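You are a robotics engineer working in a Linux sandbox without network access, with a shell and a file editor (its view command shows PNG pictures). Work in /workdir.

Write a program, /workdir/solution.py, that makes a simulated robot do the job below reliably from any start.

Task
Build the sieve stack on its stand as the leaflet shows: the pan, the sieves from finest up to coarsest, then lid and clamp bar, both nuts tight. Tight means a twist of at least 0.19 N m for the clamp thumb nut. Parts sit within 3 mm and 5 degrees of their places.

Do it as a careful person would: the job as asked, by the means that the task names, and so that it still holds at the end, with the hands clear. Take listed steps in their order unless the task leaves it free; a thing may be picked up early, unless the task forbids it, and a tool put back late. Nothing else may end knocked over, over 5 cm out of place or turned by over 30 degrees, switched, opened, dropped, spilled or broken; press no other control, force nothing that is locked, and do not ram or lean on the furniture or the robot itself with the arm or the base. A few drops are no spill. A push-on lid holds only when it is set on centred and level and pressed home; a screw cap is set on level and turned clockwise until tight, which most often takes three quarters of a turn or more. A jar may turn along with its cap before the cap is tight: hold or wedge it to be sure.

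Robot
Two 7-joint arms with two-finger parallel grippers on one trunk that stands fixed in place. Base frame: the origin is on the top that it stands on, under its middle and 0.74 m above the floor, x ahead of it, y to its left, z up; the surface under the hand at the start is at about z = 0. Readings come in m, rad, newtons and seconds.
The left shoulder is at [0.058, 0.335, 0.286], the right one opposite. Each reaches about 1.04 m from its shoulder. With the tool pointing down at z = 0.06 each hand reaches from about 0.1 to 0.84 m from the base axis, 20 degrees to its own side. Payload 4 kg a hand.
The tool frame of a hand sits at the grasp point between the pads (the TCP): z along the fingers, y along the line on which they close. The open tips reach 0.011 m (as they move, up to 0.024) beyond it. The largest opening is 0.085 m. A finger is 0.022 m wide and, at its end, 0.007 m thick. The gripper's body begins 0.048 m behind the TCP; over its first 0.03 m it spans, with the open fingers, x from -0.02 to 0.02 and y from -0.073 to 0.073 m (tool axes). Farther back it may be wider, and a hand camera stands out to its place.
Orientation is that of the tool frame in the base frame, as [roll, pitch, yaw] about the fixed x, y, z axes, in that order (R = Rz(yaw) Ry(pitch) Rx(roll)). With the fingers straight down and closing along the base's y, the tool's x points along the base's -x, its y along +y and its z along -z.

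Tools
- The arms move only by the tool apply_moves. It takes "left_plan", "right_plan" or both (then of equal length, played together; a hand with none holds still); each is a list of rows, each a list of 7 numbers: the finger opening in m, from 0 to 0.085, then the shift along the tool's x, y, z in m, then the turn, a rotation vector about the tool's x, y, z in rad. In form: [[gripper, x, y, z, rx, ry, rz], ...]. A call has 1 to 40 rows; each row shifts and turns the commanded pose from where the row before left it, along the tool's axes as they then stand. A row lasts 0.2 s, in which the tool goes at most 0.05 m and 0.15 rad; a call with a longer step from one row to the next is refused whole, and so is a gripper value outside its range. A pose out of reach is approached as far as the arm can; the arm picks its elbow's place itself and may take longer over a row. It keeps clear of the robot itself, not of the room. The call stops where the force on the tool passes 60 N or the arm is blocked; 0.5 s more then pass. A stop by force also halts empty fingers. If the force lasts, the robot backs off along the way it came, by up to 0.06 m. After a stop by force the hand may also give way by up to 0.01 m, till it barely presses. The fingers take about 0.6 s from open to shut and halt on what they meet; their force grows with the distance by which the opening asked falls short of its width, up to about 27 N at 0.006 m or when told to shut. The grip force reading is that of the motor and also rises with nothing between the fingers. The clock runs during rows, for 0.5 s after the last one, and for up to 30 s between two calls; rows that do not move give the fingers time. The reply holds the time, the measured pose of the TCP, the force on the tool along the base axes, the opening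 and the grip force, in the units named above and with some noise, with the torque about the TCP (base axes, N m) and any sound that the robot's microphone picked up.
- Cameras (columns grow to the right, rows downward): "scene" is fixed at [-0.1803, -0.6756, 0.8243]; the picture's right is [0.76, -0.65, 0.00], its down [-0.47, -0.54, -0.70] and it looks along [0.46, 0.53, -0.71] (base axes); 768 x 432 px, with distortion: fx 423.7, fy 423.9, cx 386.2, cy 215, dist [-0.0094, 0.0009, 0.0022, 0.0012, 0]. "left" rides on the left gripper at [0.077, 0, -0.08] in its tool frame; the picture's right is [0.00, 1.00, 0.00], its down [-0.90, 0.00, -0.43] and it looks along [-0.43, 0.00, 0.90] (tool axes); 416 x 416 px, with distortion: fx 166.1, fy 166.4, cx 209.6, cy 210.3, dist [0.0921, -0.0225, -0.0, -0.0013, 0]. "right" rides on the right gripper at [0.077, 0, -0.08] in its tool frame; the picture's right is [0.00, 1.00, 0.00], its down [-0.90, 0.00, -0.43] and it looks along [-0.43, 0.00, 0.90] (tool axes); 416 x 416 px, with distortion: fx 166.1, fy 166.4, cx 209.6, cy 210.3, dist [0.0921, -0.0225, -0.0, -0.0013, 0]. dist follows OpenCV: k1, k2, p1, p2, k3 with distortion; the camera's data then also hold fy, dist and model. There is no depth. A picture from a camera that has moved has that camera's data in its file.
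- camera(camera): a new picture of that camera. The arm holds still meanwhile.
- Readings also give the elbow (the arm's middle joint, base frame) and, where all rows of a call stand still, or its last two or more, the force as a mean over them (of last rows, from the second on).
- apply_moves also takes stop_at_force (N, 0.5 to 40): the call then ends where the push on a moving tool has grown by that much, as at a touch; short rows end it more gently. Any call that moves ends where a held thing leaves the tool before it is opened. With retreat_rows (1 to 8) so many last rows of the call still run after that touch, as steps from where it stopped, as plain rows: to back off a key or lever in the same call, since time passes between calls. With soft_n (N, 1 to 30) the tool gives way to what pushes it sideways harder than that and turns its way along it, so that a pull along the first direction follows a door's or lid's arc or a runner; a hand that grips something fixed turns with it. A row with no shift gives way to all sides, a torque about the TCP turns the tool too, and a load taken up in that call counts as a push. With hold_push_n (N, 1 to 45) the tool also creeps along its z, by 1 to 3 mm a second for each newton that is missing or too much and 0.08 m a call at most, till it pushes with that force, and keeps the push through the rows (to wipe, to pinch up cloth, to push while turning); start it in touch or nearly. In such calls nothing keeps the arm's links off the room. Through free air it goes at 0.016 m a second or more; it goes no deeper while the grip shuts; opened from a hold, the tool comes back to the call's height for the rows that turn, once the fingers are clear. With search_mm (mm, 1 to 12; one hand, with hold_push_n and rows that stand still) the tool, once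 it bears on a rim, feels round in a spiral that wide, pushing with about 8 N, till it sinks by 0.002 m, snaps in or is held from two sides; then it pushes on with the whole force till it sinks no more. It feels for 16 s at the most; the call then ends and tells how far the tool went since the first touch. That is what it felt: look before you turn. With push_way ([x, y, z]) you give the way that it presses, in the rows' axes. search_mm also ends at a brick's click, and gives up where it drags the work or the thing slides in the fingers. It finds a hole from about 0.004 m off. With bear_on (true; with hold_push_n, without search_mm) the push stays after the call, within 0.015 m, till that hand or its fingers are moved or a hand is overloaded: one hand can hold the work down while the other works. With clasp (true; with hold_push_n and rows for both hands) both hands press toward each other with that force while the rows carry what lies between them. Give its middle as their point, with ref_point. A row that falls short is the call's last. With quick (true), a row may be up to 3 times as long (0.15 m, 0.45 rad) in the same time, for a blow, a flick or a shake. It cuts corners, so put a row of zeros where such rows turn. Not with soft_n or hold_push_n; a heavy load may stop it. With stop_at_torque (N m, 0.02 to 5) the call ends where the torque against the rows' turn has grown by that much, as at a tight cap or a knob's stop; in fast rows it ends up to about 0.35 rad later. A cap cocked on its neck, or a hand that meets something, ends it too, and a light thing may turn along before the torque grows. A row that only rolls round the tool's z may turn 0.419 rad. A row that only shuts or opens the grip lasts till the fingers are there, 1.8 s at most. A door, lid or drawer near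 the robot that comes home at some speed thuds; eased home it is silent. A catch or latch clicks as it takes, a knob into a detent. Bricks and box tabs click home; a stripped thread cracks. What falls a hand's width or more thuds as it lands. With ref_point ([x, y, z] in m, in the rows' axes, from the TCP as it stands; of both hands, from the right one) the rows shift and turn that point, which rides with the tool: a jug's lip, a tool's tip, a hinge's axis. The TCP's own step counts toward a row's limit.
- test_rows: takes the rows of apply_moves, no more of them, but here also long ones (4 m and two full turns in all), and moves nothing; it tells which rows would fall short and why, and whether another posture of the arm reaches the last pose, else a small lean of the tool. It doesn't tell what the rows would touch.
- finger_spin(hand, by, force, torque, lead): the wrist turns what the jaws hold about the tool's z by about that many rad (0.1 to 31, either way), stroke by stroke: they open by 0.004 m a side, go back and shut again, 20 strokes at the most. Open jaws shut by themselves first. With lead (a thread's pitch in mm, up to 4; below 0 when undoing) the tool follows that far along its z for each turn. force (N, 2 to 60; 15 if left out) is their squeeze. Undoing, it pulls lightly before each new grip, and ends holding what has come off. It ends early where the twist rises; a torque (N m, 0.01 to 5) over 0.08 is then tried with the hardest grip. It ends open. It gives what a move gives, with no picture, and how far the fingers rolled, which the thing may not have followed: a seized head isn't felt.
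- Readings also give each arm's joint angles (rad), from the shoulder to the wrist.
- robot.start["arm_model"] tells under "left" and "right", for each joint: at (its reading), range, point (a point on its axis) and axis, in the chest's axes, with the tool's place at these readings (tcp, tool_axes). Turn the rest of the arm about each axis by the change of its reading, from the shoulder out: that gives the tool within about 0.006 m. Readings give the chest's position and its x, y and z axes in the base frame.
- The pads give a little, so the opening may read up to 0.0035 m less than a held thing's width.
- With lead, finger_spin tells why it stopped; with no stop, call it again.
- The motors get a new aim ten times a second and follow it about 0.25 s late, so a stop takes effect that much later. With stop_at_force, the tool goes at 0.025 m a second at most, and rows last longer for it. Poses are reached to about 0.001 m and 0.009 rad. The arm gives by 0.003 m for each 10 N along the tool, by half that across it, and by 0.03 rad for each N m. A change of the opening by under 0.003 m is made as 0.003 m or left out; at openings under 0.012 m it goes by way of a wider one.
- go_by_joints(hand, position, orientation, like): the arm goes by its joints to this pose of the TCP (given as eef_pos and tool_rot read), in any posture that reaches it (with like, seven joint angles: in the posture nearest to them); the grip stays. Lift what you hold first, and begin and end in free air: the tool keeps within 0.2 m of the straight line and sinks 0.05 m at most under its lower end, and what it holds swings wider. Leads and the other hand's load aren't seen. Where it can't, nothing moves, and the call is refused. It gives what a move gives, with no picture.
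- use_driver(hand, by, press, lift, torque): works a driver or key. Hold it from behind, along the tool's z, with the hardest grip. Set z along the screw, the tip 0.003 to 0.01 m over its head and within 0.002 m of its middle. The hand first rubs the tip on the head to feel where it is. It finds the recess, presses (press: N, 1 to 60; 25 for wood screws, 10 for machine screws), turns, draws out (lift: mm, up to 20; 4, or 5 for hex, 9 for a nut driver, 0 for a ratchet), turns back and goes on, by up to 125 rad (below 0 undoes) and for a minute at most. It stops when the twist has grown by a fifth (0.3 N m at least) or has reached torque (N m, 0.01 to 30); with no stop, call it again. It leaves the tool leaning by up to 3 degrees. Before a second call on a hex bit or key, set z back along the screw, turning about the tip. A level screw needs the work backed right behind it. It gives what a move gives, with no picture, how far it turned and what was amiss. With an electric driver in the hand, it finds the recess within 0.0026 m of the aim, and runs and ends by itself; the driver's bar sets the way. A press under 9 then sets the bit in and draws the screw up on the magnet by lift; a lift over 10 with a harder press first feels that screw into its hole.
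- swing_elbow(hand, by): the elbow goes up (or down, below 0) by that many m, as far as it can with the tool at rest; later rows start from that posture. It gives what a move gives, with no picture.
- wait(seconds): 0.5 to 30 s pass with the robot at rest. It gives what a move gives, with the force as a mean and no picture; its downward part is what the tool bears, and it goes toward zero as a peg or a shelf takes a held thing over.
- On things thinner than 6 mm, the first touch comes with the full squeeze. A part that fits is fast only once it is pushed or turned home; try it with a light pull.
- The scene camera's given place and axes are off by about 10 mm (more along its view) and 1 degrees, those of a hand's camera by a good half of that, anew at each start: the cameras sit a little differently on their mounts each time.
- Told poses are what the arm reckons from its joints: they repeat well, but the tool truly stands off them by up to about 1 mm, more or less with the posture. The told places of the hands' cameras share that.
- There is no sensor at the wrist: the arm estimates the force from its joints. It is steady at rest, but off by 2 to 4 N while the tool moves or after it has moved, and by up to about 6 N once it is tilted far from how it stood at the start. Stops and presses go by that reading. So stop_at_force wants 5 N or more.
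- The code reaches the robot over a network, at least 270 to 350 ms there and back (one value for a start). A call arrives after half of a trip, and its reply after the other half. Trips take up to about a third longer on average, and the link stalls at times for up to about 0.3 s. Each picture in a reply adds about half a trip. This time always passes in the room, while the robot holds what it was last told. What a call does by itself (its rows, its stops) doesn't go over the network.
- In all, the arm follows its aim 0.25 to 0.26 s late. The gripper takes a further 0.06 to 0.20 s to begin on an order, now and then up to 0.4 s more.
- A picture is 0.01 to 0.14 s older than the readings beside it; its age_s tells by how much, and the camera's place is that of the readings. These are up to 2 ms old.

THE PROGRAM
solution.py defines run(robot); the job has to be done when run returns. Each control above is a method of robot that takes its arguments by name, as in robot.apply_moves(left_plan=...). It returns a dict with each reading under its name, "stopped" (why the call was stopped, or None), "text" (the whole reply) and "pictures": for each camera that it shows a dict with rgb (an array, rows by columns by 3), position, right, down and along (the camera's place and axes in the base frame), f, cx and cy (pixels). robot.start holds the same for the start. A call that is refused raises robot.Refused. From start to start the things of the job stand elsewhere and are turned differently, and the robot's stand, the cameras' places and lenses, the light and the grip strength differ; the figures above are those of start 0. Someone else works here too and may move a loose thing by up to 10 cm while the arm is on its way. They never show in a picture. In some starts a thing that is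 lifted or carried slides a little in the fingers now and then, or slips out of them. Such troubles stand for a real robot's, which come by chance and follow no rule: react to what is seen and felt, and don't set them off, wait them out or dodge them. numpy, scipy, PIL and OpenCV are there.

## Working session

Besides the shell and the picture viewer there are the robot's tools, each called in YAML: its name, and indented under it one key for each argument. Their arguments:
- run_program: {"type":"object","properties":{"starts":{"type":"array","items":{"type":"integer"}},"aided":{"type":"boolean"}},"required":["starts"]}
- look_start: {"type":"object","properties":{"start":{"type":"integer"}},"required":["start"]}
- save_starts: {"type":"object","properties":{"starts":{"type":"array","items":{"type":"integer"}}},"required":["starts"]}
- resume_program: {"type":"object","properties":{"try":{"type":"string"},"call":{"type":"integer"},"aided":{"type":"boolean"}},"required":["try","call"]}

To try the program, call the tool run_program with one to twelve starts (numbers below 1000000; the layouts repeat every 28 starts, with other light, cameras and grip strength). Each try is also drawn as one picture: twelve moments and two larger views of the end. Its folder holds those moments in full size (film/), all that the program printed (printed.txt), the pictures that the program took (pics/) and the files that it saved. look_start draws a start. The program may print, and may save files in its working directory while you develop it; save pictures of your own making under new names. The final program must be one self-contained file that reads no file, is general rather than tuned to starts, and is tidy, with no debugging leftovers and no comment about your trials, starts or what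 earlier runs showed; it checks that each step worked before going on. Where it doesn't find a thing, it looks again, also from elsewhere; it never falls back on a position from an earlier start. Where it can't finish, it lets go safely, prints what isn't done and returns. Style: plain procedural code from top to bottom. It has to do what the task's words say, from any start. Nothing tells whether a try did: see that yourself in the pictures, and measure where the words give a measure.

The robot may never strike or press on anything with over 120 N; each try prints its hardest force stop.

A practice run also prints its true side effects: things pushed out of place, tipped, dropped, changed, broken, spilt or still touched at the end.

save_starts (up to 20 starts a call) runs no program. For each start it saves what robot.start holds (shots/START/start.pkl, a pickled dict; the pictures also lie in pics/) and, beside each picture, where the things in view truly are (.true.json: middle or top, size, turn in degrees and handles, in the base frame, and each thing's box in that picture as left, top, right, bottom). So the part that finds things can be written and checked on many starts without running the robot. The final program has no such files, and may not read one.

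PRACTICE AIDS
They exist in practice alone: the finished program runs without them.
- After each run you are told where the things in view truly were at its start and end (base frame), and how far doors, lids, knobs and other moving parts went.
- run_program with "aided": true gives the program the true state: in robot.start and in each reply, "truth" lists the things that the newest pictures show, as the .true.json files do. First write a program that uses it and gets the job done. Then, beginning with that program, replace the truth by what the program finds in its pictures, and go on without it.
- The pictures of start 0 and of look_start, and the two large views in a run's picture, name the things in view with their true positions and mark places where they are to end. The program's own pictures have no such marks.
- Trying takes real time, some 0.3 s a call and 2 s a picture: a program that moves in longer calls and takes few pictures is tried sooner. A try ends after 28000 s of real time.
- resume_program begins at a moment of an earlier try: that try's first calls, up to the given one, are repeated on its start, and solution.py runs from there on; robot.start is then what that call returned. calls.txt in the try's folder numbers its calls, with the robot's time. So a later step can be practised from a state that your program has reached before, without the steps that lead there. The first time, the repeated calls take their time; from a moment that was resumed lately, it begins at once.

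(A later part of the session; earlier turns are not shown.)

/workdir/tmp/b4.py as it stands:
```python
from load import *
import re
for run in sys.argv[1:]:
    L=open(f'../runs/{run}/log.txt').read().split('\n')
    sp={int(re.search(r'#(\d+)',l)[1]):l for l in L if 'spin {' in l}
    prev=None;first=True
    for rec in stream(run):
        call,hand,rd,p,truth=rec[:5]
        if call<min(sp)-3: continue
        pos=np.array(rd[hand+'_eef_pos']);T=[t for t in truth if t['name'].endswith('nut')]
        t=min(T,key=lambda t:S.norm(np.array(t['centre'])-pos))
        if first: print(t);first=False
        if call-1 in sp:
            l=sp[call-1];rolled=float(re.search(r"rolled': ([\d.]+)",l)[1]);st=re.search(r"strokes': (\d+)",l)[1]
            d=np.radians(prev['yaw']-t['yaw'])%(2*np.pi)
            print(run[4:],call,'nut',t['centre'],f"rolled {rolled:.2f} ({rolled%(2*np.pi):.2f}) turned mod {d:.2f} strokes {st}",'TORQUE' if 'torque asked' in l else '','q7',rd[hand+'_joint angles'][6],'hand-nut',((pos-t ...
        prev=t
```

```bash
cd /workdir; sed -n 850,1300p solution.py
```

```text
    if count < least:
        return None
    travel(hand, joints)
    view = take_picture(hand)
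    add_to_map(view)
    return view


def survey():
    """Looks over the whole table until it is mapped and every part is found. Returns the pictures."""
    views = [make_view(hand, state["robot"].start["pictures"][hand]) for hand in HANDS]
    for view in views:
        add_to_map(view)
    found = sightings(views[0]) + sightings(views[1])
    update_map()
    for hand in HANDS:
        rise(hand, max(0.01, 0.34 - tool_pose(hand)[0][2]))
    for count in range(30):
        things.clear()
        complete = len(identify(found)) == len(ORDER) + 1
        update_map()
        if complete and count > 11:
            break
        view = look_out((state["looks"] < 2 + count // 8) & (state["to_table"] < 0.08), 50 if complete else 1)
        if view:
            views.append(view)
            found += sightings(view)
        elif complete:
            break
    else:
        raise RuntimeError("couldn't find: " + ", ".join(name for name in ORDER + ["stand"] if name not in things))
    return views


def postures_over(hand, point, height, yaws, lean=0.0, sight=(0.03, 0)):
    """Free postures with the TCP at height, in which the camera sees point in the direction sight (tool x, y)."""
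    yaw, swivel = (choice.ravel() for choice in np.meshgrid(yaws, [0, 0.3, -0.3]))
    rot = pointing_down(yaw, lean)
    to_tool, tool_axes = state["mount"][hand]
    camera, way = rot @ (-to_tool @ tool_axes), rot @ [*sight, 1]
    pos = point - camera - way * (point[2] - height - camera[:, 2:]) / way[:, 2:]
    joints = inverse(hand, pos, rot, swivel)
    return joints[clearance(hand, joints, tool_shape(hand)) > 0.017]


def nearest(options, joints, weights=JOINT_COST):
    return options[np.argmin(norm((options - joints) * weights))]


def mount_from(views, middle):
    """The correction of a camera's mount that makes its pictures of one ring agree, and what is left over (px)."""
    hand = views[0]["hand"]
    for shift, height in ((0.012, 0.008), (0.003, 0.002)):
        marks = []
        for view in views:
            pos, _, match, _ = fit(view, "ring", middle, LEVEL, level_play(shift, height=height))
            if match < 0.5:
                return np.inf
            top = pos[None] + RING_TOP * UP
            marks.append(np.r_[project(view, top)[0], 50 * np.log(norm(top[0] - camera_pose(view)[0]))])

        def misses(unknown):
            top, rows = np.r_[unknown[6:], RING_TOP][None], []
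            for view, mark in zip(views, marks):
                pose = camera_pose(view, unknown[:6])
                rows.append(np.r_[project(view, top, pose)[0], 50 * np.log(norm(top[0] - pose[0]))] - mark)
            return np.r_[np.ravel(rows * np.array([1, 1, 0.3])), 30 * unknown[:3], 12 * unknown[3:6]]

        result = least_squares(misses, np.r_[state["correction"][hand], middle[:2]], x_scale=0.01)
        state["correction"][hand], middle = result.x[:6], np.r_[result.x[6:], 0]
    return abs(result.fun[:-6]).max()


def calibrate(hand):
    """Measures how the hand's camera truly sits, from pictures of one ring with the wrist turned all round."""
    stations = [(0.3, (0, 0.6), -2.2), (0.1, (0, 0), -2.2), (0.1, (-0.35, 0.5), -1.1), (0.1, (0, 0), 0),
                (0.1, (-0.35, -0.5), 1.1), (0.1, (0, 0), 2.2), (0.3, (0, -0.6), 2.2)]
    park(HANDS[hand == "left"])
    set_fingers(hand, OPENING["ring"])
    if reading(hand, "joint angles")[6] > 0:
        stations.reverse()
    tried = []
    for _ in range(4):
        plans = []
        for name in set(RINGS) - set(tried):
            middle = things[name]["pos"] + RING_TOP * UP
            options = [postures_over(hand, middle, height, ALL_ROUND, 0, sight) for height, sight, _ in stations]
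            if all(len(choice) for choice in options):
                wanted = [[0, 0, 0, 0, 0, 0, wrist] for _, _, wrist in stations]
                route = np.array([nearest(*pair, [0, 0, 1, 0, 1, 0, 1]) for pair in zip(options, wanted)])
                plans.append((abs(route - wanted)[:, [2, 4, 6]].sum() + 3 * (name in ("pan", "green", "black"))
                              + 2 * norm(middle - things["stand"]["pos"]), name, route))
        if not plans:
            break
        _, name, route = min(plans, key=lambda plan: plan[0])
        tried.append(name)
        views = []
        for joints in route:
            travel(hand, joints)
            views.append(take_picture(hand))
        if mount_from(views, things[name]["pos"]) < 0.8:
            return
        state["correction"][hand] = np.zeros(6)
        identify(sightings(views[-1]))
        stations.reverse()
    raise RuntimeError(f"couldn't calibrate the {hand} camera")


def brass_pixels(view, scale=1):
    """1 where the picture, enlarged by scale, has the colour of the nuts or of glare on them."""
    rgb = cv2.resize(view["rgb"], None, fx=scale, fy=scale)
    tone = tones(rgb) - state["table_tone"][view["hand"]]
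    glare = (rgb[..., 0] > 225) & (rgb[..., 0] > rgb[..., 2] - 8)
    return ((tone[..., 0] + tone[..., 1] < -0.35) | glare).astype(np.uint8)


def spot_nut(view, name):
    """Notes a lost nut, however it lies, at a brass patch with bare table round it. Returns whether one shows."""
    points, radius = level_points(GRID, 0.012), np.hypot(KERNEL_X, KERNEL_Y)
    pixels = project(view, points)
    brass = sample(brass_pixels(view) * view["open"], pixels)
    within = mean_under(brass, radius < 0.008)
    around = mean_under(sample(table_pixels(view), pixels) - 2 * brass, abs(radius - 0.025) < 0.004)
    score = within * around * (within > 0.6) * (state["to_table"] < 0) * (norm(points - view["place"]) < 0.7)
    for other in set(NUTS) & set(things):
        middle = things[other]["pos"] + 0.008 * UP
        score *= norm(pixels - project(view, middle)) > 0.022 * view["lens"][0, 0] / norm(middle - view["place"])
    if score.max() > 0.45:
        things[name] = dict(kind="nut", pos=np.r_[GRID.reshape(-1, 2)[score.argmax()], 0.0], yaw=0.0)
    return name in things


def find_again(name, around):
    """Looks for a part that isn't where it was: close by first, then ever farther off."""
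    things.pop(name, None)
    for hand in HANDS:
        park(hand)
    for count, reach in enumerate([0.13, 0.2, 0.2, 0.3, 0.3, 0.45, 0.45] + [2] * 12):
        if count in (0, 7):
            state["looks"][:] = 0
        near = (norm(GRID - around[:2].astype(np.float32)) < reach) & (state["to_table"] < 0)
        view = look_out(near & (state["looks"] < 2)) or look_out(near)
        if view and (spot_nut(view, name) if name in NUTS else name in identify(sightings(view))):
            return
    raise RuntimeError(f"couldn't find the {name} again")


# ------------------------------------------------------------------ choosing a grasp

GRIP_HEIGHT = {"ring": 0.036, "lid": 0.0365, "bar": 0.025, "nut": 0.0275}  # of the TCP over the underside
OPENING = {"ring": 0.024, "lid": 0.044, "bar": 0.054, "nut": 0.044}
HELD_WIDTH = {"ring": 0.005, "lid": 0.022, "bar": 0.036, "nut": 0.026}
# Where a part's middle may lie from the fingers: toward the camera's side, and along the closing line.
HOLDS = {"ring": np.array([[0, 0.0515], [0, -0.0515]]), "bar": np.array([[0, 0], [0.045, 0], [-0.045, 0]]),
         "lid": np.zeros((1, 2)), "nut": np.zeros((1, 2))}
HOVER = 0.07
SNUG = -0.002  # the least room for a way down; the spheres are larger than the hand
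LEANS = np.array([0, 0.2, -0.2, 0.4, -0.4, 0.6, -0.6, 0.8, -0.8])
ALL_ROUND = np.arange(24) * np.pi / 12


def grip_pose(kind, pos, yaw, hold, lean, tilt=LEVEL):
    """Tool pose that holds a part at pos."""
    rot = pointing_down(yaw, lean)
    height = GRIP_HEIGHT[kind] + FINGER_TIP * (np.cos(lean) - 1) + 0.011 * abs(np.sin(lean))
    aside = np.einsum("...ij,...j->...i", pointing_down(yaw)[..., :2], HOLDS[kind][hold])
    return pos + (np.multiply.outer(height, UP) - aside - 0.017 * rot[..., 2] * [1, 1, 0]) @ tilt.T, tilt @ rot


def approaches(hand, name, pos, yaws, top, leave_out, tilt=LEVEL):
    """Ways for one hand to come straight down from top above to the part at pos, the best first."""
    kind = kind_of(name)
    choices = np.meshgrid(yaws, range(len(HOLDS[kind])), LEANS, [0, 0.3, -0.3, 0.6, -0.6])
    yaw, hold, lean, swivel = (choice.ravel() for choice in choices)
    tcp, rot = grip_pose(kind, pos, yaw, hold, lean, tilt)
    shape = hand_spheres(OPENING[kind])
    room = np.full(len(yaw), 0.028)
    for height in np.linspace(0, top, int(top / 0.036) + 2):
        joints = inverse(hand, tcp + height * UP, rot, swivel)
        joints[room < SNUG] = np.nan
        room = np.minimum(room, clearance(hand, joints, shape, leave_out, low=True, alone=True))
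    roomy = (room > 0.003) & (clearance(hand, joints, shape, [name], alone=True) > 0.017)
    reserve = np.minimum(joints - JOINT_LOW, JOINT_HIGH - joints).min(1).clip(0, 0.35)
    cost = (4 * abs(lean) + 1.5 * abs(swivel) - 60 * room - 600 * np.minimum(room - 0.003, 0) - 2 * reserve
            + 0.1 * abs(joints[:, 6]) + 0.3 * abs(joints[:, 0]) + 0.6 * is_parked(hand))
    return [dict(hand=hand, yaw=yaw[i], hold=hold[i], lean=lean[i], swivel=swivel[i], joints=joints[i], cost=cost[i],
                 roomy=roomy[i], top=top) for i in np.argsort(cost) if room[i] > SNUG]


def best_ways(name, pos, yaws, top, leave_out, tilt=LEVEL):
    """The ways of both hands, the best first: those with room to spare if there are any."""
    ways = [way for hand in HANDS for way in approaches(hand, name, pos, yaws, top, leave_out, tilt)]
    return sorted([way for way in ways if way["roomy"]] or ways, key=lambda way: way["cost"])


def seat_of(name):
    """Where the middle of a part's underside comes to rest when it is set on."""
    if name in NUTS:
        return rod_places()[NUTS.index(name)] + THREAD_TOP * UP
    height = PLATE_TOP + min(ORDER.index(name), len(RINGS)) * RING_STEP + LID_TOP * (name == "bar")
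    return things["stand"]["pos"] + height * UP


def placings(name):
    """Ways to bring a part down to its seat. The bar is held in the middle, and so that the camera sees its top."""
    kind, seat = kind_of(name), seat_of(name)
    yaws = things["stand"]["yaw"] + {"ring": np.add.outer([0, np.pi], [0, 0.2, -0.2, 0.4, -0.4]).ravel(),
                                     "bar": np.array([0, np.pi])}.get(kind, ALL_ROUND)
    leave_out = state["placed"] + [name] + ["rods"] * (kind == "nut")
    ways = best_ways(name, seat, yaws, ROD_TOP + 0.03 - seat[2], leave_out)
    return [way for way in ways if kind != "bar" or (way["hold"] == 0 and way["lean"] > -0.5)]


def on_stand(pos):
    """Whether a point lies over the stand's plate."""
    return prism_distance(pos * [1, 1, 0], prisms(ORDER))[0] < 0.008


def pickings(name):
    """Ways to come down to a part where it lies."""
    thing, pos = things[name], things[name]["pos"]
    if "tilt" not in thing and norm(pos - seat_of(name)) < 0.02:
        return placings(name)
    yaws = thing["yaw"] + np.array([0, np.pi]) if thing["kind"] == "bar" else ALL_ROUND
    top = max(ROD_TOP + 0.03 - pos[2], HOVER) if on_stand(pos) else HOVER
    return best_ways(name, pos, yaws, top, [name] + ["lid"] * int(pos[2] > 0.1), thing.get("tilt", LEVEL))


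def pair_up(picks, puts):
    """Picks and puts that go with the same grip, the best first."""
    best = {}
    for put in reversed(puts):
        best[put["hand"], put["hold"], put["lean"]] = put
    pairs = [(pick, best[grip]) for pick in picks if (grip := (pick["hand"], pick["hold"], pick["lean"])) in best]
    return sorted(pairs, key=lambda pair: pair[0]["cost"] + pair[1]["cost"]
                  + 0.5 * norm((pair[0]["joints"] - pair[1]["joints"]) * JOINT_COST))


# ------------------------------------------------------------------ taking a part

ON_ROD = level_play(0.0004, height=0.0005)  # the play of a nut on its rod


def track(view, name):
    """Corrects the place of a part from a close picture. Returns its tilt, and raises if it isn't there."""
    thing = things[name]
    tilt = thing.get("tilt", LEVEL)
    guess = thing["kind"], thing["pos"], tilt @ turn(2, thing["yaw"])
    pos, axes, match, _ = fit(view, *guess, level_play(0.005, 0.04 * (thing["kind"] == "bar")))
    if match < 0.7 and (tilted := fit(view, *guess, ASKEW))[2] > max(match + 0.15, 0.62):
        pos, axes, match, _ = tilted
    if match < 0.55 or norm(pos - thing["pos"]) > 0.015:
        raise RuntimeError(f"the {name} isn't where it was seen")
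    thing.update(pos=pos, yaw=yaw_of(tilt.T @ axes))
    return axes @ turn(2, -thing["yaw"])


def check_identity(view, name):
    """Makes sure from close up that a ring is the right one, and sets the names right if it isn't."""
    misfits = dict(zip(ROUND, round_misfits(view, table_pixels(view), things[name]["pos"])))
    best = min((other for other in RINGS[len(state["placed"]):] if other in things), key=misfits.get)
    if misfits[name] > misfits[best] + 0.3:
        things[name], things[best] = things[best], things[name]
        raise RuntimeError(f"what was taken for the {name} is the {best}")


def follow_grip(view):
    """Follows the held part if it has slid in the fingers. Returns whether it shows there."""
    held, (pos, rot) = state["held"], view["tool"]
    kind, across = held["kind"], np.cross(rot[:, 1], UP)
    part, axes = pos + rot @ held["offset"], rot @ held["axes"]
    arm = part - pos - 0.017 * rot[:, 2]
    loose, gain = (0.3, 0.2) if kind == "nut" else (1, 0.08)
    play = np.array([[0, 0, 0.003, 0, 0, 0], [*(0.001 * loose * across), 0, 0, 0]]
                    + [[*np.cross(spin, arm), *spin] for spin in (0.04 * loose * rot[:, 1], 0.01 * across)])
    best = match_at(view, kind, part, axes, further=True)[0]
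    for width in (1, 3):
        new_part, new_axes, _, _ = fit(view, kind, part, axes, width * play)
        match = match_at(view, kind, new_part, new_axes, further=True)[0]
        if match > max(best + gain, 0.5):
            held.update(offset=(new_part - pos) @ rot, axes=rot.T @ new_axes)
            best = match
        if best > 0.65:
            break
    return best > 0.4


def check_grip(view):
    if not follow_grip(view):
        raise RuntimeError(f"the {state['held']['name']} doesn't show where it should in the fingers")


def come_over(way, kind):
    """Brings an empty hand to the top of its way down, open for a kind of part."""
    hand = way["hand"]
    park(HANDS[hand == "left"])
    set_fingers(hand, OPENING[kind])
    travel(hand, way["joints"])
    state["low"] = hand


def reach_down(name, hand, pos, rot):
    if move(hand, pos, rot, step=0.005, stop_at_force=8):
        raise RuntimeError(f"the fingers met something over the {name}")


def take_hold(name, way):
    """Grips a part where it lies."""
    hand, thing = way["hand"], things[name]
    kind, yaw = thing["kind"], way["yaw"] - thing["yaw"]
    come_over(way, kind)
    for height in (0.028, 0):
        view = take_picture(hand)
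        tilt = track(view, name)
        if kind == "ring" and height and thing["pos"][2] < 0.003:
            check_identity(view, name)
        pos, rot = grip_pose(kind, thing["pos"], thing["yaw"] + yaw, way["hold"], way["lean"], tilt)
        if not height:
            move(hand, pos + 0.026 * tilt[:, 2], rot)
        reach_down(name, hand, pos + height * tilt[:, 2], rot)
    width = set_fingers(hand, 0.0)
    if abs(width - HELD_WIDTH[kind]) > 0.003:
        raise RuntimeError(f"the fingers shut to {width:.4f} m on the {name}")
    view = take_picture(hand)
    pos, rot = view["tool"]
    centred = thing["pos"] + rot[:, 1] * (HOLDS[kind][way["hold"]][1] - (thing["pos"] - pos) @ rot[:, 1])
    along_pads = np.cross(rot[:, 1], tilt[:, 2])
    axes = tilt @ turn(2, yaw_of(tilt.T @ rot))
    part, axes, _, _ = fit(view, kind, centred, axes, [[*(0.001 * along_pads), 0, 0, 0]])
    state["held"] = dict(way, name=name, kind=kind, width=width, offset=(part - pos) @ rot, axes=rot.T @ axes)
    del things[name]
    check_grip(view)


def pick_up(name, way):
    """Grips a part and lifts it to the top of its way, or less where the trunk is close."""
    take_hold(name, way)
    hand = way["hand"]
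    pos, rot = tool_pose(hand)
    heights = np.linspace(0.03, way["top"], 9)
    joints = inverse(hand, pos + heights[:, None] * UP, rot, way["swivel"])
    room = clearance(hand, joints, tool_shape(hand), ORDER + ["rods", "stand"], low=True)
    free = np.logical_and.accumulate(room >= min(room[0], 0.015) - 0.002)
    rise(hand, way["top"] if on_stand(pos) else heights[free][-1])
    state["low"] = None


# ------------------------------------------------------------------ putting it down

def level_pose(way, pos):
    """Tool pose that has the held part level at pos."""
    held = state["held"]
    rot = pointing_down(way["yaw"], way["lean"])
    rot = Rotation.align_vectors([UP], [rot @ held["axes"][:, 2]])[0].as_matrix() @ rot
    if held["kind"] == "bar":
        rot = turn(2, wrap(way["yaw"] - yaw_of(rot @ held["axes"]), np.pi)) @ rot
    return pos - rot @ held["offset"], rot


def held_place():
    """Where the middle of the held part's underside is."""
    pos, rot = tool_pose(state["held"]["hand"])
    return pos + rot @ state["held"]["offset"]


def carry(way):
    """Brings the held part to the top of its way down."""
    travel(way["hand"], way["joints"])
    state["low"] = way["hand"]


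def line_up(way, pos):
    """Brings the held part exactly to pos close by, correcting by pictures."""
    hand = way["hand"]
    for last in (False, False, False, True):
        check_grip(take_picture(hand))
        tcp, rot = level_pose(way, pos)
        askew = Rotation.from_matrix(tool_pose(hand)[1] @ rot.T).magnitude()
        if last or (norm((held_place() - pos) * [1, 1, 0.3]) < 0.0005 and askew < 0.007):
            return
        move(hand, tcp, rot, step=0.01)


def lower(way, pos, step=0.002, force=6):
    """Lowers the held part toward pos till it touches. Returns whether it did."""
    return bool(move(way["hand"], *level_pose(way, pos), step=step, stop_at_force=force))


def touch_down(way, pos, force=6):
    """Lowers the held part till it bears on something above pos. Returns the height at which it does."""
    if not lower(way, pos, force=force):
        raise RuntimeError(f"the {state['held']['name']} found nothing to rest on")
    follow_grip(take_picture(way["hand"]))
    return held_place()[2]


def let_go():
    """Opens the fingers and notes where the part was left."""
    held, pos = state["held"], held_place()
    things[held["name"]] = dict(kind=held["kind"], pos=pos, yaw=yaw_of(tool_pose(held["hand"])[1] @ held["axes"]))
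    state["held"] = None
    set_fingers(held["hand"], OPENING[held["kind"]])


def withdraw():
    """Lifts a hand that is down among the parts straight up into the open."""
    hand = state["low"]
    if hand:
        pos = tool_pose(hand)[0]
        rise(hand, max((0.3 if on_stand(pos) else 0.11) - pos[2], 0.01))
        state["low"] = None


def free_spots(kind):
    """Bare places on the table with room for a part, those near the stand first."""
    places = level_points(GRID[::16, ::16].reshape(-1, 2), 0.01).astype(float)
    room = np.minimum(prism_distance(places, prisms()).min(1),
                      np.minimum(map_value(state["to_tall"], places), -map_value(state["to_table"], places) - 0.03))
    places = places[room > sum(OUTLINE[kind][:3:2]) + 0.025] * [1, 1, 0]
    return places[np.argsort(norm(places - things["stand"]["pos"]))]


def resting_ways(hand, name, spot):
    """Roomy ways to set a part down at a spot on the table."""
    return [dict(way, spot=spot) for way in approaches(hand, name, spot, ALL_ROUND, HOVER, [name]) if way["roomy"]]


def set_down(way, upright=True):
    """Sets the held part on the free spot of way."""
    name = state["held"]["name"]
    carry(way)
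    if upright:
        follow_grip(take_picture(way["hand"]))
    if not lower(way, way["spot"] + 0.03 * UP, 0.005, 10):
        lower(way, way["spot"] - 0.008 * UP, 0.003)
    let_go()
    things[name]["pos"][2] = 0
    withdraw()


def put_back():
    """Sets the held part down on the nearest free spot or, if there is no way to one, straight below."""
    held = state["held"]
    hand, spots = held["hand"], free_spots(held["kind"])
    spots = spots[np.argsort(norm(spots - held_place()))][:60]
    pairs = next(filter(None, (pair_up([held], resting_ways(hand, held["name"], spot)) for spot in spots)), None)
    if pairs and find_route(hand, pairs[0][1]["joints"]) is not None:
        return set_down(pairs[0][1])
    state["low"] = hand
    move(hand, tool_pose(hand)[0] - (held_place()[2] + 0.008) * UP, step=0.005, stop_at_force=6)
    let_go()
```

```bash
cd /workdir; sed -n 1300,1847p solution.py
```

```text
    let_go()
    withdraw()


def hand_over(name, picks, puts):
    """Moves a part to a spot on the table from which one hand can both take it and seat it."""
    thing, hands = things[name], sorted({pick["hand"] for pick in picks})
    for spot in free_spots(thing["kind"])[:60]:
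        pairs = pair_up(picks, [way for hand in hands for way in resting_ways(hand, name, spot)])
        if pairs:
            things[name] = dict(thing, pos=spot, yaw=pairs[0][1]["yaw"], tilt=LEVEL)
            onward = pair_up(pickings(name), puts)
            things[name] = thing
            if onward:
                pick_up(name, pairs[0][0])
                return set_down(pairs[0][1])
    raise RuntimeError(f"no way to bring the {name} to the stand")


# ------------------------------------------------------------------ a part that has fallen on others

def support(places):
    """The height of whatever lies at places on the table."""
    tops = [thing["pos"][2] + {"lid": LID_TOP, "stand": PLATE_TOP}.get(thing["kind"], OUTLINE[thing["kind"]][3])
            for thing in things.values()]
    return np.max(tops * (prism_distance(level_points(places, 0.001), prisms()[:len(things)]) <= 0), -1)


def resting_poses(kind, around, yaw, step):
    """The places and axes in which a part would come to rest, if it came down within two steps of a place."""
    places = around[:2] + np.stack(np.meshgrid(*[np.arange(-2, 3) * step] * 2), -1).reshape(-1, 2)
    feet = rectangle(0.1, 0.015, 0)[::2] if kind == "bar" else np.vstack([circle(RING_IN, 0, 24), circle(0.03, 0, 12)])
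    feet = (feet[:, :3] @ turn(2, yaw).T)[:, :2]
    slopes = np.vstack([circle(0, 0, 1)] + [circle(slope, 0, 16) for slope in (0.1, 0.2, 0.3, 0.42)])[:, :2]
    heights = (support(places[:, None] + feet)[:, None] - slopes @ feet.T).max(-1)
    tilts = Rotation.from_rotvec(np.cross(level_points(slopes, 0), UP)).as_matrix() @ turn(2, yaw)
    return [(np.r_[place, row.min()], tilts[row.argmin()]) for place, row in zip(places, heights)]


def views_of(point):
    """Two pictures of a point, from as close and as different sides as may be."""
    options, views = [], []
    for hand in HANDS:
        park(HANDS[hand == "left"])
        for height, lean in product((0.11, 0.18, 0.28), (0, 0.4, -0.4, 0.8, -0.8)):
            for joints in postures_over(hand, point, point[2] + height, ALL_ROUND, lean, (-0.3, 0)):
                _, _, pos, rot = forward(hand, joints)
                options.append((8 * height + abs(lean) + 0.1 * norm(joints), hand, joints, pos + 0.077 * rot[:, 0]))
    if not options:
        raise RuntimeError("no free view of the fallen part")
    first = min(options, key=lambda one: one[0])
    second = min(options, key=lambda one: one[0] + (one[1] != first[1]) - 20 * min(norm(one[3] - first[3]), 0.1))
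    for _, hand, joints, _ in (first, second):
        park(HANDS[hand == "left"])
        set_fingers(hand, OPENING["ring"])
        travel(hand, joints)
        views.append(take_picture(hand))
    return views


def find_resting(name, poses):
    """Notes how a lost part lies, from pictures and the poses that are likely for it. Returns whether it shows."""
    kind, others = kind_of(name), np.array([thing["pos"] for thing in things.values()])
    middle = np.median([pos for pos, _ in poses], 0)
    things[name] = dict(kind=kind, pos=middle + 0.025 * UP, yaw=yaw_of(poses[0][1]))
    views = views_of(middle + 0.02 * UP)
    del things[name]
    fits = [fit_together(views, kind, *pose, LEANING) for pose in poses]
    fits = [one for one in fits if one[2] > 0.6 and one[0][2] > -0.004 and norm(others - one[0]).min() > 0.008]
    if fits:
        pos, axes, _, _ = max(fits, key=lambda one: one[2])
        things[name] = dict(kind=kind, pos=pos * [1, 1, pos[2] > 0.003], yaw=yaw_of(axes))
        if pos[2] > 0.003:
            things[name]["tilt"] = axes @ turn(2, -yaw_of(axes))
    return name in things


def look_closer(name):
    """Measures a part that was found again, if it is so near to others that it may rest on them."""
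    thing = things.pop(name)
    poses = resting_poses(thing["kind"], thing["pos"], thing["yaw"], 0.008)
    if not (any(pos[2] for pos, _ in poses) and find_resting(name, poses)):
        things[name] = thing


# ------------------------------------------------------------------ righting a fallen nut

# The rims of a nut's wheel and collar about the wheel's middle, and how high that is at each tilt of rest.
NUT_RIMS = np.vstack([circle(NUT_OUT, 0.005, 24), circle(NUT_OUT, -0.0045, 24), circle(0.007, -0.0105, 12)])[:, :3]
NUT_RESTS = {0.0: 0.0105, 0.87: 0.0125, np.pi / 2: 0.013, np.pi: 0.0055}


def nut_outline(view, place):
    """The convex outline (px) of the brass patch nearest to a place on the table."""
    patches = cv2.findContours(brass_pixels(view, 3), cv2.RETR_EXTERNAL, cv2.CHAIN_APPROX_SIMPLE)[0]
    outlines = [cv2.convexHull(one).astype(np.float32) / 3 - 1 / 3 for one in patches if cv2.contourArea(one) > 900]
    if not outlines:
        raise RuntimeError("the nut isn't where it was seen")
    return min(outlines, key=lambda outline: norm(outline.mean((0, 1)) - project(view, place + 0.01 * UP)))


def outline_misfit(lie, tilt, views, outlines):
    """The share of area that outlines don't have in common with those of a nut at lie (x, y, heading)."""
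    rims, misfits = [*lie[:2], NUT_RESTS[tilt]] + NUT_RIMS @ (turn(2, lie[2]) @ turn(1, tilt)).T, []
    for view, outline in zip(views, outlines):
        own = cv2.convexHull(project(view, rims).astype(np.float32))
        common = cv2.intersectConvexConvex(own, outline)[0]
        misfits.append(1 - common / (cv2.contourArea(own) + cv2.contourArea(outline) - common))
    return np.mean(misfits)


def fit_lie(views, place):
    """The misfit, tilt and lie of the nut near place that agree best with its outlines in several pictures."""
    outlines, fits = [nut_outline(view, place) for view in views], []
    for tilt in NUT_RESTS:
        for heading in ALL_ROUND[::4] if 0 < tilt < np.pi else [0]:
            simplex = np.r_[place[:2], heading] + np.vstack([np.zeros(3), np.diag([0.006, 0.006, 0.4])])
            result = minimize(outline_misfit, simplex[0], (tilt, views, outlines), "Nelder-Mead",
                              options=dict(initial_simplex=simplex, maxfev=120))
            fits.append((result.fun, tilt, result.x))
    return min(fits, key=lambda result: result[0])


def how_it_lies(name):
    """Looks at a nut on the table from two sides and notes its place. Returns its tilt and where its top points."""
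    nut, ways, views = things[name], pickings(name), []
    if not ways:
        raise RuntimeError(f"no way to reach the {name}")
    sights = np.array([pointing_down(way["yaw"], way["lean"]) @ [-0.6, 0, 1] for way in ways])
    for way in (ways[0], ways[np.argmax(norm(sights - sights[0]) - [0.25 * way["cost"] for way in ways])]):
        come_over(way, "nut")
        reach_down(name, way["hand"], *grip_pose("nut", nut["pos"] + 0.04 * UP, way["yaw"], 0, way["lean"]))
        views.append(take_picture(way["hand"]))
        withdraw()
    misfit, tilt, lie = fit_lie(views, nut["pos"])
    if misfit > 0.35:
        raise RuntimeError(f"the {name} isn't where it was seen")
    nut["pos"] = np.r_[lie[:2], 0]
    return tilt, lie[2]


def leans_from(way, heading):
    """Whether a hand comes in aslant from the side to which heading points."""
    return np.sign(way["lean"]) * np.cos(way["yaw"] - heading) < -0.99


def plan_roll(name, tilt, heading):
    """A pick and a put whose leans differ so that a nut rolls toward upright, or else only comes into the open.

    The put leaves the nut so that there is room to roll it on."""
    pos, upside_down = things[name]["pos"], tilt == np.pi
    picks = sorted((way for hand in HANDS for way in approaches(hand, name, pos, heading + ALL_ROUND, HOVER, [name])),
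                   key=lambda way: way["cost"] + 3 * abs(np.sin(2 * (way["yaw"] - heading))) - 9 * way["roomy"])
    rolls = [(pick, -pick["lean"]) for pick in picks
             if abs(pick["lean"]) == (0.4 if tilt < 1 else 0.8) and (upside_down or leans_from(pick, heading))]
    for pick, lean in rolls[:2] + [(pick, pick["lean"]) for pick in picks[:2]]:
        twist = np.pi * (pick["lean"] > 0) if upside_down else heading - pick["yaw"]
        for spot in free_spots("ring")[:180:3]:
            ways = resting_ways(pick["hand"], name, spot)
            onward = [way for way in ways if abs(way["lean"]) == 0.8]
            for put in ways:
                if put["lean"] == lean and all(any(leans_from(way, put["yaw"] + twist + off) for way in onward)
                                               for off in (-0.26, 0, 0.26)):
                    return pick, put
    raise RuntimeError(f"no way to take the fallen {name}")


def set_upright(name):
    """Sees to it that a nut on the table stands on its collar, rolling it by a quarter turn at a time."""
    for _ in range(6):
        tilt, heading = how_it_lies(name)
        if tilt == 0:
            return
        pick, put = plan_roll(name, tilt, heading)
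        hand, place = pick["hand"], things[name]["pos"]
        pos, rot = grip_pose("nut", place - 0.002 * UP, pick["yaw"], 0, pick["lean"])
        come_over(pick, "nut")
        take_picture(hand)
        move(hand, pos + 0.03 * UP, rot)
        reach_down(name, hand, pos, rot)
        width, axes = set_fingers(hand, 0.0), pointing_down(0, put["lean"]).T
        if width < 0.012:
            raise RuntimeError(f"the fingers missed the {name}")
        state["held"] = dict(put, name=name, kind="nut", width=width, axes=axes,
                             offset=(place + NUT_RESTS[tilt] * UP - pos) @ rot - 0.012 * axes[:, 2])
        del things[name]
        withdraw()
        set_down(put, upright=False)
    raise RuntimeError(f"the {name} doesn't come upright")


# ------------------------------------------------------------------ measuring the stand

def look_down_on(way, point, height):
    """A picture of point from straight above, with the arm standing much as it does in way."""
    hand = way["hand"]
    park(HANDS[hand == "left"])
    for yaws, lean in (([way["yaw"]], 0), (ALL_ROUND, 0), (ALL_ROUND, way["lean"])):
        for sight, higher in ((0.03, 0), (0.03, 0.03), (-0.12, 0)):
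            options = postures_over(hand, point, height + higher, yaws, lean, (sight, 0))
            if len(options):
                travel(hand, nearest(options, way["joints"]))
                return take_picture(hand)
    raise RuntimeError("no free view of the stand")


def move_stand(pos, yaw):
    """Notes that the stand has come to stand elsewhere, with all that is on it."""
    yaw = things["stand"]["yaw"] + wrap(yaw - things["stand"]["yaw"], np.pi)
    things["stand"].update(pos=pos * [1, 1, 0], yaw=yaw)
    for name in state["placed"]:
        things[name].update(pos=np.r_[seat_of(name)[:2], things[name]["pos"][2]], yaw=yaw)


def search_stand(view):
    """Looks all over a picture for the stand, which isn't where it was; raises to have the step begun anew."""
    name = (["stand"] + [name for name in state["placed"] if name in ROUND])[-1]
    kind, yaws = "lid" if name == "lid" else "ring", things["stand"]["yaw"] + np.arange(-3, 4) * 0.25
    steps = level_points(np.stack(np.meshgrid(*[np.arange(-4, 5) * 0.03] * 2), -1).reshape(-1, 2), 0)
    rims = sorted((fit(view, kind, things[name]["pos"] + step, LEVEL, level_play(0.012)) for step in steps),
                  key=lambda result: -result[2])
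    pos, axes, match, _ = max((fit(view, "stand", rim[0] * [1, 1, 0], turn(2, yaw), level_play(0.003, 0.1))
                               for rim in rims[:8] for yaw in yaws), key=lambda result: result[2])
    if match > 0.3:
        move_stand(pos, yaw_of(axes))
    raise RuntimeError("the stand isn't where it was seen")


def find_top(way):
    """Measures the uppermost part on the stand, nuts aside. Returns it, and how far off its noted place was."""
    top = things[(["stand"] + [name for name in state["placed"] if name not in NUTS])[-1]]
    view = look_down_on(way, top["pos"], 0.295)
    play = level_play(0.003, 0.03) if top["kind"] in ("stand", "bar") else level_play(0.002)
    pos, axes, match, _ = fit(view, top["kind"], top["pos"], turn(2, top["yaw"]), play)
    shift = norm(pos - top["pos"])
    if match < 0.42 or shift > 0.012:
        search_stand(view)
    if shift > 0.003:
        move_stand(pos, yaw_of(axes) if top["kind"] == "bar" else things["stand"]["yaw"])
    top.update(pos=pos, yaw=yaw_of(axes))
    return top, shift


def find_rod(way, rod, play):
    """The place of a rod near rod, measured on its tip; None if that doesn't show."""
    pos, _, match, _ = fit(look_down_on(way, rod + ROD_TOP * UP, 0.285), "rod", rod, LEVEL, level_play(play))
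    return pos if match > 0.5 and norm(pos - rod) < 3 * play else None


def measure_stand(way):
    """Measures the top of the stack and both rods with the hand that is to work there."""
    find_top(way)
    for _ in range(2):
        first, second = (find_rod(way, rod, 0.002) for rod in rod_places())
        if first is not None and second is not None and abs(norm(first - second) - 2 * ROD_SPAN) < 0.002:
            return things["stand"].update(pos=(first + second) / 2, yaw=np.arctan2(*(first - second)[1::-1]))
    search_stand(look_down_on(way, things["stand"]["pos"], 0.33))


def check_seat(hand, name, seat):
    """Makes sure by a picture that a part which has been let go lies level and at its seat."""
    thing = things[name]
    play = ON_ROD if name in NUTS else ASKEW / 2
    pos, axes, match, _ = fit(take_picture(hand), thing["kind"], seat, turn(2, thing["yaw"]), play)
    if match < 0.5 or norm((pos - seat) * [1, 1, 0.7]) > 0.003 or axes[2, 2] < np.cos(0.06 if name == "lid" else 0.04):
        raise RuntimeError(f"the {name} doesn't sit right")
    thing["pos"] = np.r_[pos[:2], seat[2]]


# ------------------------------------------------------------------ building the stack

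# Where to try next, in steps from the aim, when a part doesn't go in.
SEARCH = np.vstack([np.zeros(3), np.zeros(3), circle(1, 0, 6)[:, :3], circle(1.8, 0, 8)[:, :3]])


def centre_and_let_go(way):
    """Slides the held, nested part to the stand's axis within its play and leaves it there."""
    name = state["held"]["name"]
    line_up(way, np.r_[seat_of(name)[:2], held_place()[2] + 0.0005])
    let_go()
    check_seat(way["hand"], name, seat_of(name))


def seat_round(name, way):
    """Nests the held pan, sieve or lid on top of the stack."""
    hand = way["hand"]
    top, shift = find_top(way)
    if shift > 0.002:
        measure_stand(way)
    seat = seat_of(name)
    off_axis = (top["pos"] - seat) * [1, 1, 0]
    aim = seat + off_axis * min(0.6, 0.001 / (norm(off_axis) + 1e-6))
    carry(way)
    check_grip(take_picture(hand))
    move(hand, *level_pose(way, aim + way["top"] * UP))
    if lower(way, aim + 0.013 * UP, 0.01, 10):
        raise RuntimeError(f"the {name} met something on its way down")
    for offset in SEARCH:
        line_up(way, aim + 0.0015 * offset + 0.013 * UP)
        if touch_down(way, aim + 0.0015 * offset - 0.008 * UP) < seat[2] + 0.0025:
            return centre_and_let_go(way)
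        rise(hand, 0.008)
    raise RuntimeError(f"the {name} doesn't go in")


def centre_lid(way):
    """Sees to it that the lid's knob stands midway between the rods, where the bar's hole will come."""
    for last in (False, False, True):
        measure_stand(way)
        if last or norm(things["lid"]["pos"] - seat_of("lid")) < 0.0008:
            return
        grip = min(placings("lid"), key=lambda one: 9 * (one["hand"] != way["hand"]) + one["cost"]
                   + abs(wrap(one["yaw"] - way["yaw"])))
        state["placed"].remove("lid")
        take_hold("lid", grip)
        centre_and_let_go(grip)
        state["placed"].append("lid")
        withdraw()


def thread_on(way, aim, step, depth):
    """Lowers the held part over the rods' tips by depth at least, feeling about in steps where it sits up on them."""
    hand, above = way["hand"], (ROD_TOP + 0.005) * UP
    carry(way)
    check_grip(take_picture(hand))
    move(hand, *level_pose(way, aim + above))
    for offset in SEARCH:
        line_up(way, aim + step * offset + above)
        lower(way, aim + step * offset + (ROD_TOP - depth - 0.003) * UP)
        check_grip(take_picture(hand))
        if held_place()[2] < ROD_TOP - depth:
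            return
        move(hand, *level_pose(way, held_place() * [1, 1, 0] + above), step=0.005)
    raise RuntimeError(f"the {state['held']['name']} doesn't go over the rods")


def seat_bar(way):
    """Threads the held bar on both rods and the knob, and lays it on the lid."""
    seat = seat_of("bar")
    way = dict(way, yaw=way["yaw"] + wrap(things["stand"]["yaw"] - way["yaw"], np.pi))
    thread_on(way, (seat + things["lid"]["pos"]) * [0.5, 0.5, 0], 0.0008, 0.012)
    if touch_down(way, np.r_[held_place()[:2], seat[2] - 0.008], 9) > seat[2] + 0.003:
        raise RuntimeError("the bar sticks on the rods")
    let_go()
    check_seat(way["hand"], "bar", seat)


def seat_nut(name, way):
    """Sets the held nut on its rod, down to the start of the thread."""
    bar, _ = find_top(way)
    holes = [(bar["pos"] + turn(2, bar["yaw"]) @ [side * ROD_SPAN, 0, 0]) * [1, 1, 0] for side in (1, -1)]
    hole = nearest(holes, seat_of(name), [1, 1, 0])
    tip = find_rod(way, hole, 0.0005)
    rod = hole if tip is None else tip
    thread_on(way, rod, 0.001, 0.008)
    if touch_down(way, np.r_[held_place()[:2], THREAD_TOP - 0.008]) > THREAD_TOP + 0.004:
        raise RuntimeError(f"the {name} sticks on its rod")
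    let_go()
    check_seat(way["hand"], name, rod + THREAD_TOP * UP)


def install(name):
    """One go at bringing a part from where it lies to its seat."""
    for _ in range(2):
        picks, puts = pickings(name), placings(name)
        pairs = pair_up(picks, puts)
        if pairs:
            break
        hand_over(name, picks, puts)
    else:
        raise RuntimeError(f"no way to bring the {name} to the stand")
    pick, put = pairs[0]
    if name not in NUTS and things[name]["pos"][2] < 0.003:
        (centre_lid if name == "bar" else measure_stand)(put)
    pick_up(name, pick)
    if name == "bar":
        seat_bar(put)
    elif name in NUTS:
        seat_nut(name, put)
    else:
        seat_round(name, put)
    state["placed"].append(name)
    withdraw()


def lies_on_stack(name):
    """Looks from close up whether a lost part lies on the stack, and notes its place if so."""
    things.pop(name, None)
    kind, seat, yaw = kind_of(name), seat_of(name), things["stand"]["yaw"]
    for way in placings(name)[:1]:
        come_over(way, kind)
        move(way["hand"], *grip_pose(kind, seat + 0.045 * UP, way["yaw"], way["hold"], way["lean"]), stop_at_force=8)
        pos, _, match, _ = fit(take_picture(way["hand"]), kind, seat, turn(2, yaw), ON_ROD if kind == "nut" else ASKEW)
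        withdraw()
        if match > 0.62 and pos[2] > seat[2] - 0.005:
            things[name] = dict(kind=kind, pos=pos, yaw=yaw)
    return name in things or (kind != "nut" and find_resting(name, resting_poses(kind, seat, yaw, 0.02)))


def free_hands(kind):
    """After a mishap: puts down what is still held, and lifts the hand clear."""
    held = state["held"]
    if held and reading(held["hand"], "gripper_width") < 0.4 * held["width"]:
        state.update(held=None, low=held["hand"])
    if state["low"] and not state["held"]:
        set_fingers(state["low"], OPENING[kind])
    withdraw()
    if state["held"]:
        put_back()


def recover(name, try_stack):
    """After a mishap: frees the hands and finds the part again."""
    around = held_place() if state["held"] else things.get(name, things["stand"])["pos"]
    free_hands(kind_of(name))
    around = things[name]["pos"] if name in things else around
    if not (try_stack and on_stand(around) and lies_on_stack(name)):
        find_again(name, around)
        (set_upright if name in NUTS else look_closer)(name)


def stack_up():
    """Seats the parts in the leaflet's order, trying each again after a mishap."""
    mishaps = 0
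    while len(state["placed"]) < len(ORDER):
        name = ORDER[len(state["placed"])]
        try:
            if mishaps:
                recover(name, try_stack=mishaps % 3 != 0)
            install(name)
            mishaps = 0
        except RuntimeError as trouble:
            mishaps += 1
            if mishaps > 9:
                raise
            print(f"{trouble}; trying again")


# ------------------------------------------------------------------ clamping

def over_nut(name):
    """Measures a nut that sits on its rod, and brings an open hand upright over it. Returns that way."""
    nut = things[name]
    ways = [way for way in best_ways(name, nut["pos"], ALL_ROUND, 0.045, state["placed"] + ["rods"])
            if way["lean"] == 0 and abs(way["joints"][6]) < 0.6]
    if not ways:
        raise RuntimeError(f"no way to turn the {name}")
    posture_of = {hand: reading(hand, "joint angles") for hand in HANDS}
    way = min(ways, key=lambda one: one["cost"] + norm((one["joints"] - posture_of[one["hand"]]) * JOINT_COST))
    pos, _, match, _ = fit(look_down_on(way, nut["pos"], 0.295), "nut", nut["pos"], LEVEL, level_play(0.002))
    if match < 0.45 or norm(pos - nut["pos"]) > 0.006:
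        search_stand(look_down_on(way, things["stand"]["pos"], 0.33))
    nut["pos"] = pos
    come_over(way, "nut")
    return way


def turn_nut(name, angle, torque, squeeze, lowest):
    """One go at turning a nut down, following its height. Returns whether the twist rose to torque."""
    nut, way = things[name], over_nut(name)
    hand, grip = way["hand"], grip_pose("nut", nut["pos"] + 0.0015 * UP, way["yaw"], 0, 0)
    if move(hand, *grip, step=0.01, stop_at_force=10):
        raise RuntimeError(f"the fingers met something over the {name}")
    take_picture(hand)
    move(hand, *grip)
    stop = command("finger_spin", hand=hand, by=angle, torque=torque, force=squeeze, lead=1000 * THREAD_PITCH)
    nut["pos"][2] = max(nut["pos"][2] - THREAD_PITCH * state["reading"]["fingers rolled"] / (2 * np.pi), lowest)
    seen, _, match, _ = fit(take_picture(hand), "nut", nut["pos"], LEVEL, level_play(0.0003, height=0.003))
    if match > 0.5 and seen[2] > nut["pos"][2] + 0.003:  # the nut hasn't followed the fingers
        nut["pos"][2] = seen[2]
    withdraw()
    return "torque" in (stop or "")


def screw_down(name, tighten):
    """Runs a nut down to the bar and, with tighten, on till the twist shows that it is tight."""
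    nut, torque = things[name], TWIST
    snug = seat_of("bar")[2] + BAR_TOP - 0.0015
    for _ in range(12):
        to_go = 2 * np.pi * (nut["pos"][2] - snug) / THREAD_PITCH
        if not tighten and to_go < 1:
            return
        try:
            free_hands("nut")
            angle = float(np.clip(to_go + 6 * tighten, 4 * tighten, 12))
            rose = turn_nut(name, angle, torque, 15 if to_go > 4 else 40, snug - 0.001)
        except RuntimeError as trouble:
            print(f"{trouble}; trying again")
            continue
        if rose and nut["pos"][2] < snug + 0.004:
            return
        if to_go < 1:  # the fingers slip on the nut
            torque = max(torque - 0.04, LEAST_TWIST)
    raise RuntimeError(f"the {name} doesn't get tight")


def clamp():
    """Runs one nut down first, so that the other can't lever the bar up, then tightens them by turns."""
    first, second = NUTS
    screw_down(first, tighten=False)
    for name in (second, first, second, first):
        screw_down(name, tighten=True)


# ------------------------------------------------------------------ the job

def begin(robot):
    """Starts with nothing known but the room that the arms themselves take up."""
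    things.clear()
    state.update(robot=robot, reading=robot.start, held=None, low=None, placed=[], pictured={}, table_tone={},
                 edged=[], mount={}, mounts={hand: [] for hand in HANDS},
                 opening={hand: 0.085 for hand in HANDS}, correction={hand: np.zeros(6) for hand in HANDS})
    for layer, kind in (("bare", bool), ("footprint", bool), ("looks", int)):
        state[layer] = np.zeros(GRID.shape[:2], kind)
    for hand in HANDS:
        centres, radii = arm_spheres(hand, posture(hand), hand_spheres(0.085))
        for centre, radius in zip([SHOULDER[hand], *centres], [0.06, *radii]):
            state["footprint"] |= norm(GRID - centre[:2].astype(np.float32)) < radius


def get_bearings():
    """Maps the table, calibrates both hand cameras, and goes over the pictures again with them."""
    views = survey()
    for hand in HANDS:
        calibrate(hand)
    state["bare"][:] = False
    for view in views:
        add_to_map(view)
    identify([one for view in views for one in sightings(view)])
    update_map()


def run(robot):
    """Does the job, or as much of it as can be done, and ends with both hands empty and clear."""
    begin(robot)
    try:
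        get_bearings()
        stack_up()
        clamp()
        print("The stack is built and both nuts are tight.")
    except Exception as trouble:
        print(f"Stopped: {trouble}. Not done: {', '.join(ORDER[len(state['placed']):] + ['tightening the nuts'])}.")
    try:
        free_hands(kind_of(ORDER[min(len(state["placed"]), len(ORDER) - 1)]))
        for hand in HANDS:
            park(hand)
    except Exception as trouble:
        print(f"The arms stay where they are: {trouble}.")
```

```bash
cd /workdir/tmp; ls ../runs | tail -10; python b4.py 034_start118 2>&1 | tail -20
```

```text
030_start70
030_start72
034_start101
034_start118
034_start124
034_start125
034_start126
034_start132
034_start139
034_start157
{'name': 'clamp thumb nut', 'centre': [0.408, 0.079, 0.23], 'size': [0.027, 0.027, 0.016], 'yaw': 84.0, 'tilt': 0, 'foot_top_z': [0.222, 0.238]}
start118 645 nut [0.408, 0.079, 0.228] rolled 12.01 (5.72) turned mod 5.64 strokes 5  q7 -2.45 hand-nut [ 0.  -0.5 22.2] w 0.04 rot [ 3.13  0.   -1.79]
start118 656 nut [0.408, 0.079, 0.225] rolled 12.01 (5.72) turned mod 5.69 strokes 5  q7 -2.7 hand-nut [ 0.   0.  22.3] w 0.0408 rot [ 3.13 -0.   -2.05]
start118 667 nut [0.408, 0.079, 0.223] rolled 12.01 (5.72) turned mod 5.71 strokes 5  q7 -2.7 hand-nut [-0.1 -0.2 21.9] w 0.0404 rot [ 3.13 -0.   -2.05]
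start118 678 nut [0.408, 0.079, 0.223] rolled 1.68 (1.68) turned mod 1.68 strokes 2  q7 -1.887 hand-nut [-0.5  0.2 20.7] w 0.0404 rot [-3.13 -0.   -1.15]
start118 688 nut [0.427, -0.096, 0.228] rolled 12.01 (5.72) turned mod 5.62 strokes 5  q7 -2.796 hand-nut [-0.4  0.3 20.7] w 0.04 rot [ 3.14  0.   -2.57]
start118 699 nut [0.427, -0.096, 0.225] rolled 12.01 (5.72) turned mod 5.74 strokes 5  q7 -2.801 hand-nut [-0.9 -0.2 21.2] w 0.0391 rot [-3.14  0.   -2.57]
start118 710 nut [0.427, -0.096, 0.223] rolled 12.01 (5.72) turned mod 5.74 strokes 5  q7 -2.801 hand-nut [-0.9  0.  21.1] w 0.0391 rot [ 3.14  0.   -2.58]
start118 721 nut [0.427, -0.096, 0.222] rolled 3.73 (3.73) turned mod 3.51 strokes 4 TORQUE q7 -1.171 hand-nut [-0.7 -0.1 21. ] w 0.04 rot [-3.14  0.   -0.86]
start118 732 nut [0.408, 0.079, 0.222] rolled 3.53 (3.53) turned mod 3.02 strokes 4 TORQUE q7 -0.466 hand-nut [-0.4 -0.4 20.3] w 0.0391 rot [-3.14  0.    0.39]
start118 743 nut [0.427, -0.096, 0.222] rolled 0.30 (0.30) turned mod 0.03 strokes 2 TORQUE q7 -0.377 hand-nut [-1.1  0.1 21. ] w 0.04 rot [ 3.14 -0.01  0.16]
start118 753 nut [0.408, 0.079, 0.222] rolled 0.38 (0.38) turned mod 6.27 strokes 2 TORQUE q7 -0.442 hand-nut [-0.4 -0.4 20.6] w 0.04 rot [-3.14 -0.01  0.39]
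```

```bash
cd /workdir; cmp solution.py tmp/clean.py && grep -n -i "truth\|open(\|pickle" solution.py | head
md5sum solution.py
```

```text
23f882ac4bb73bd7fef3eed94995ce30  solution.py
```

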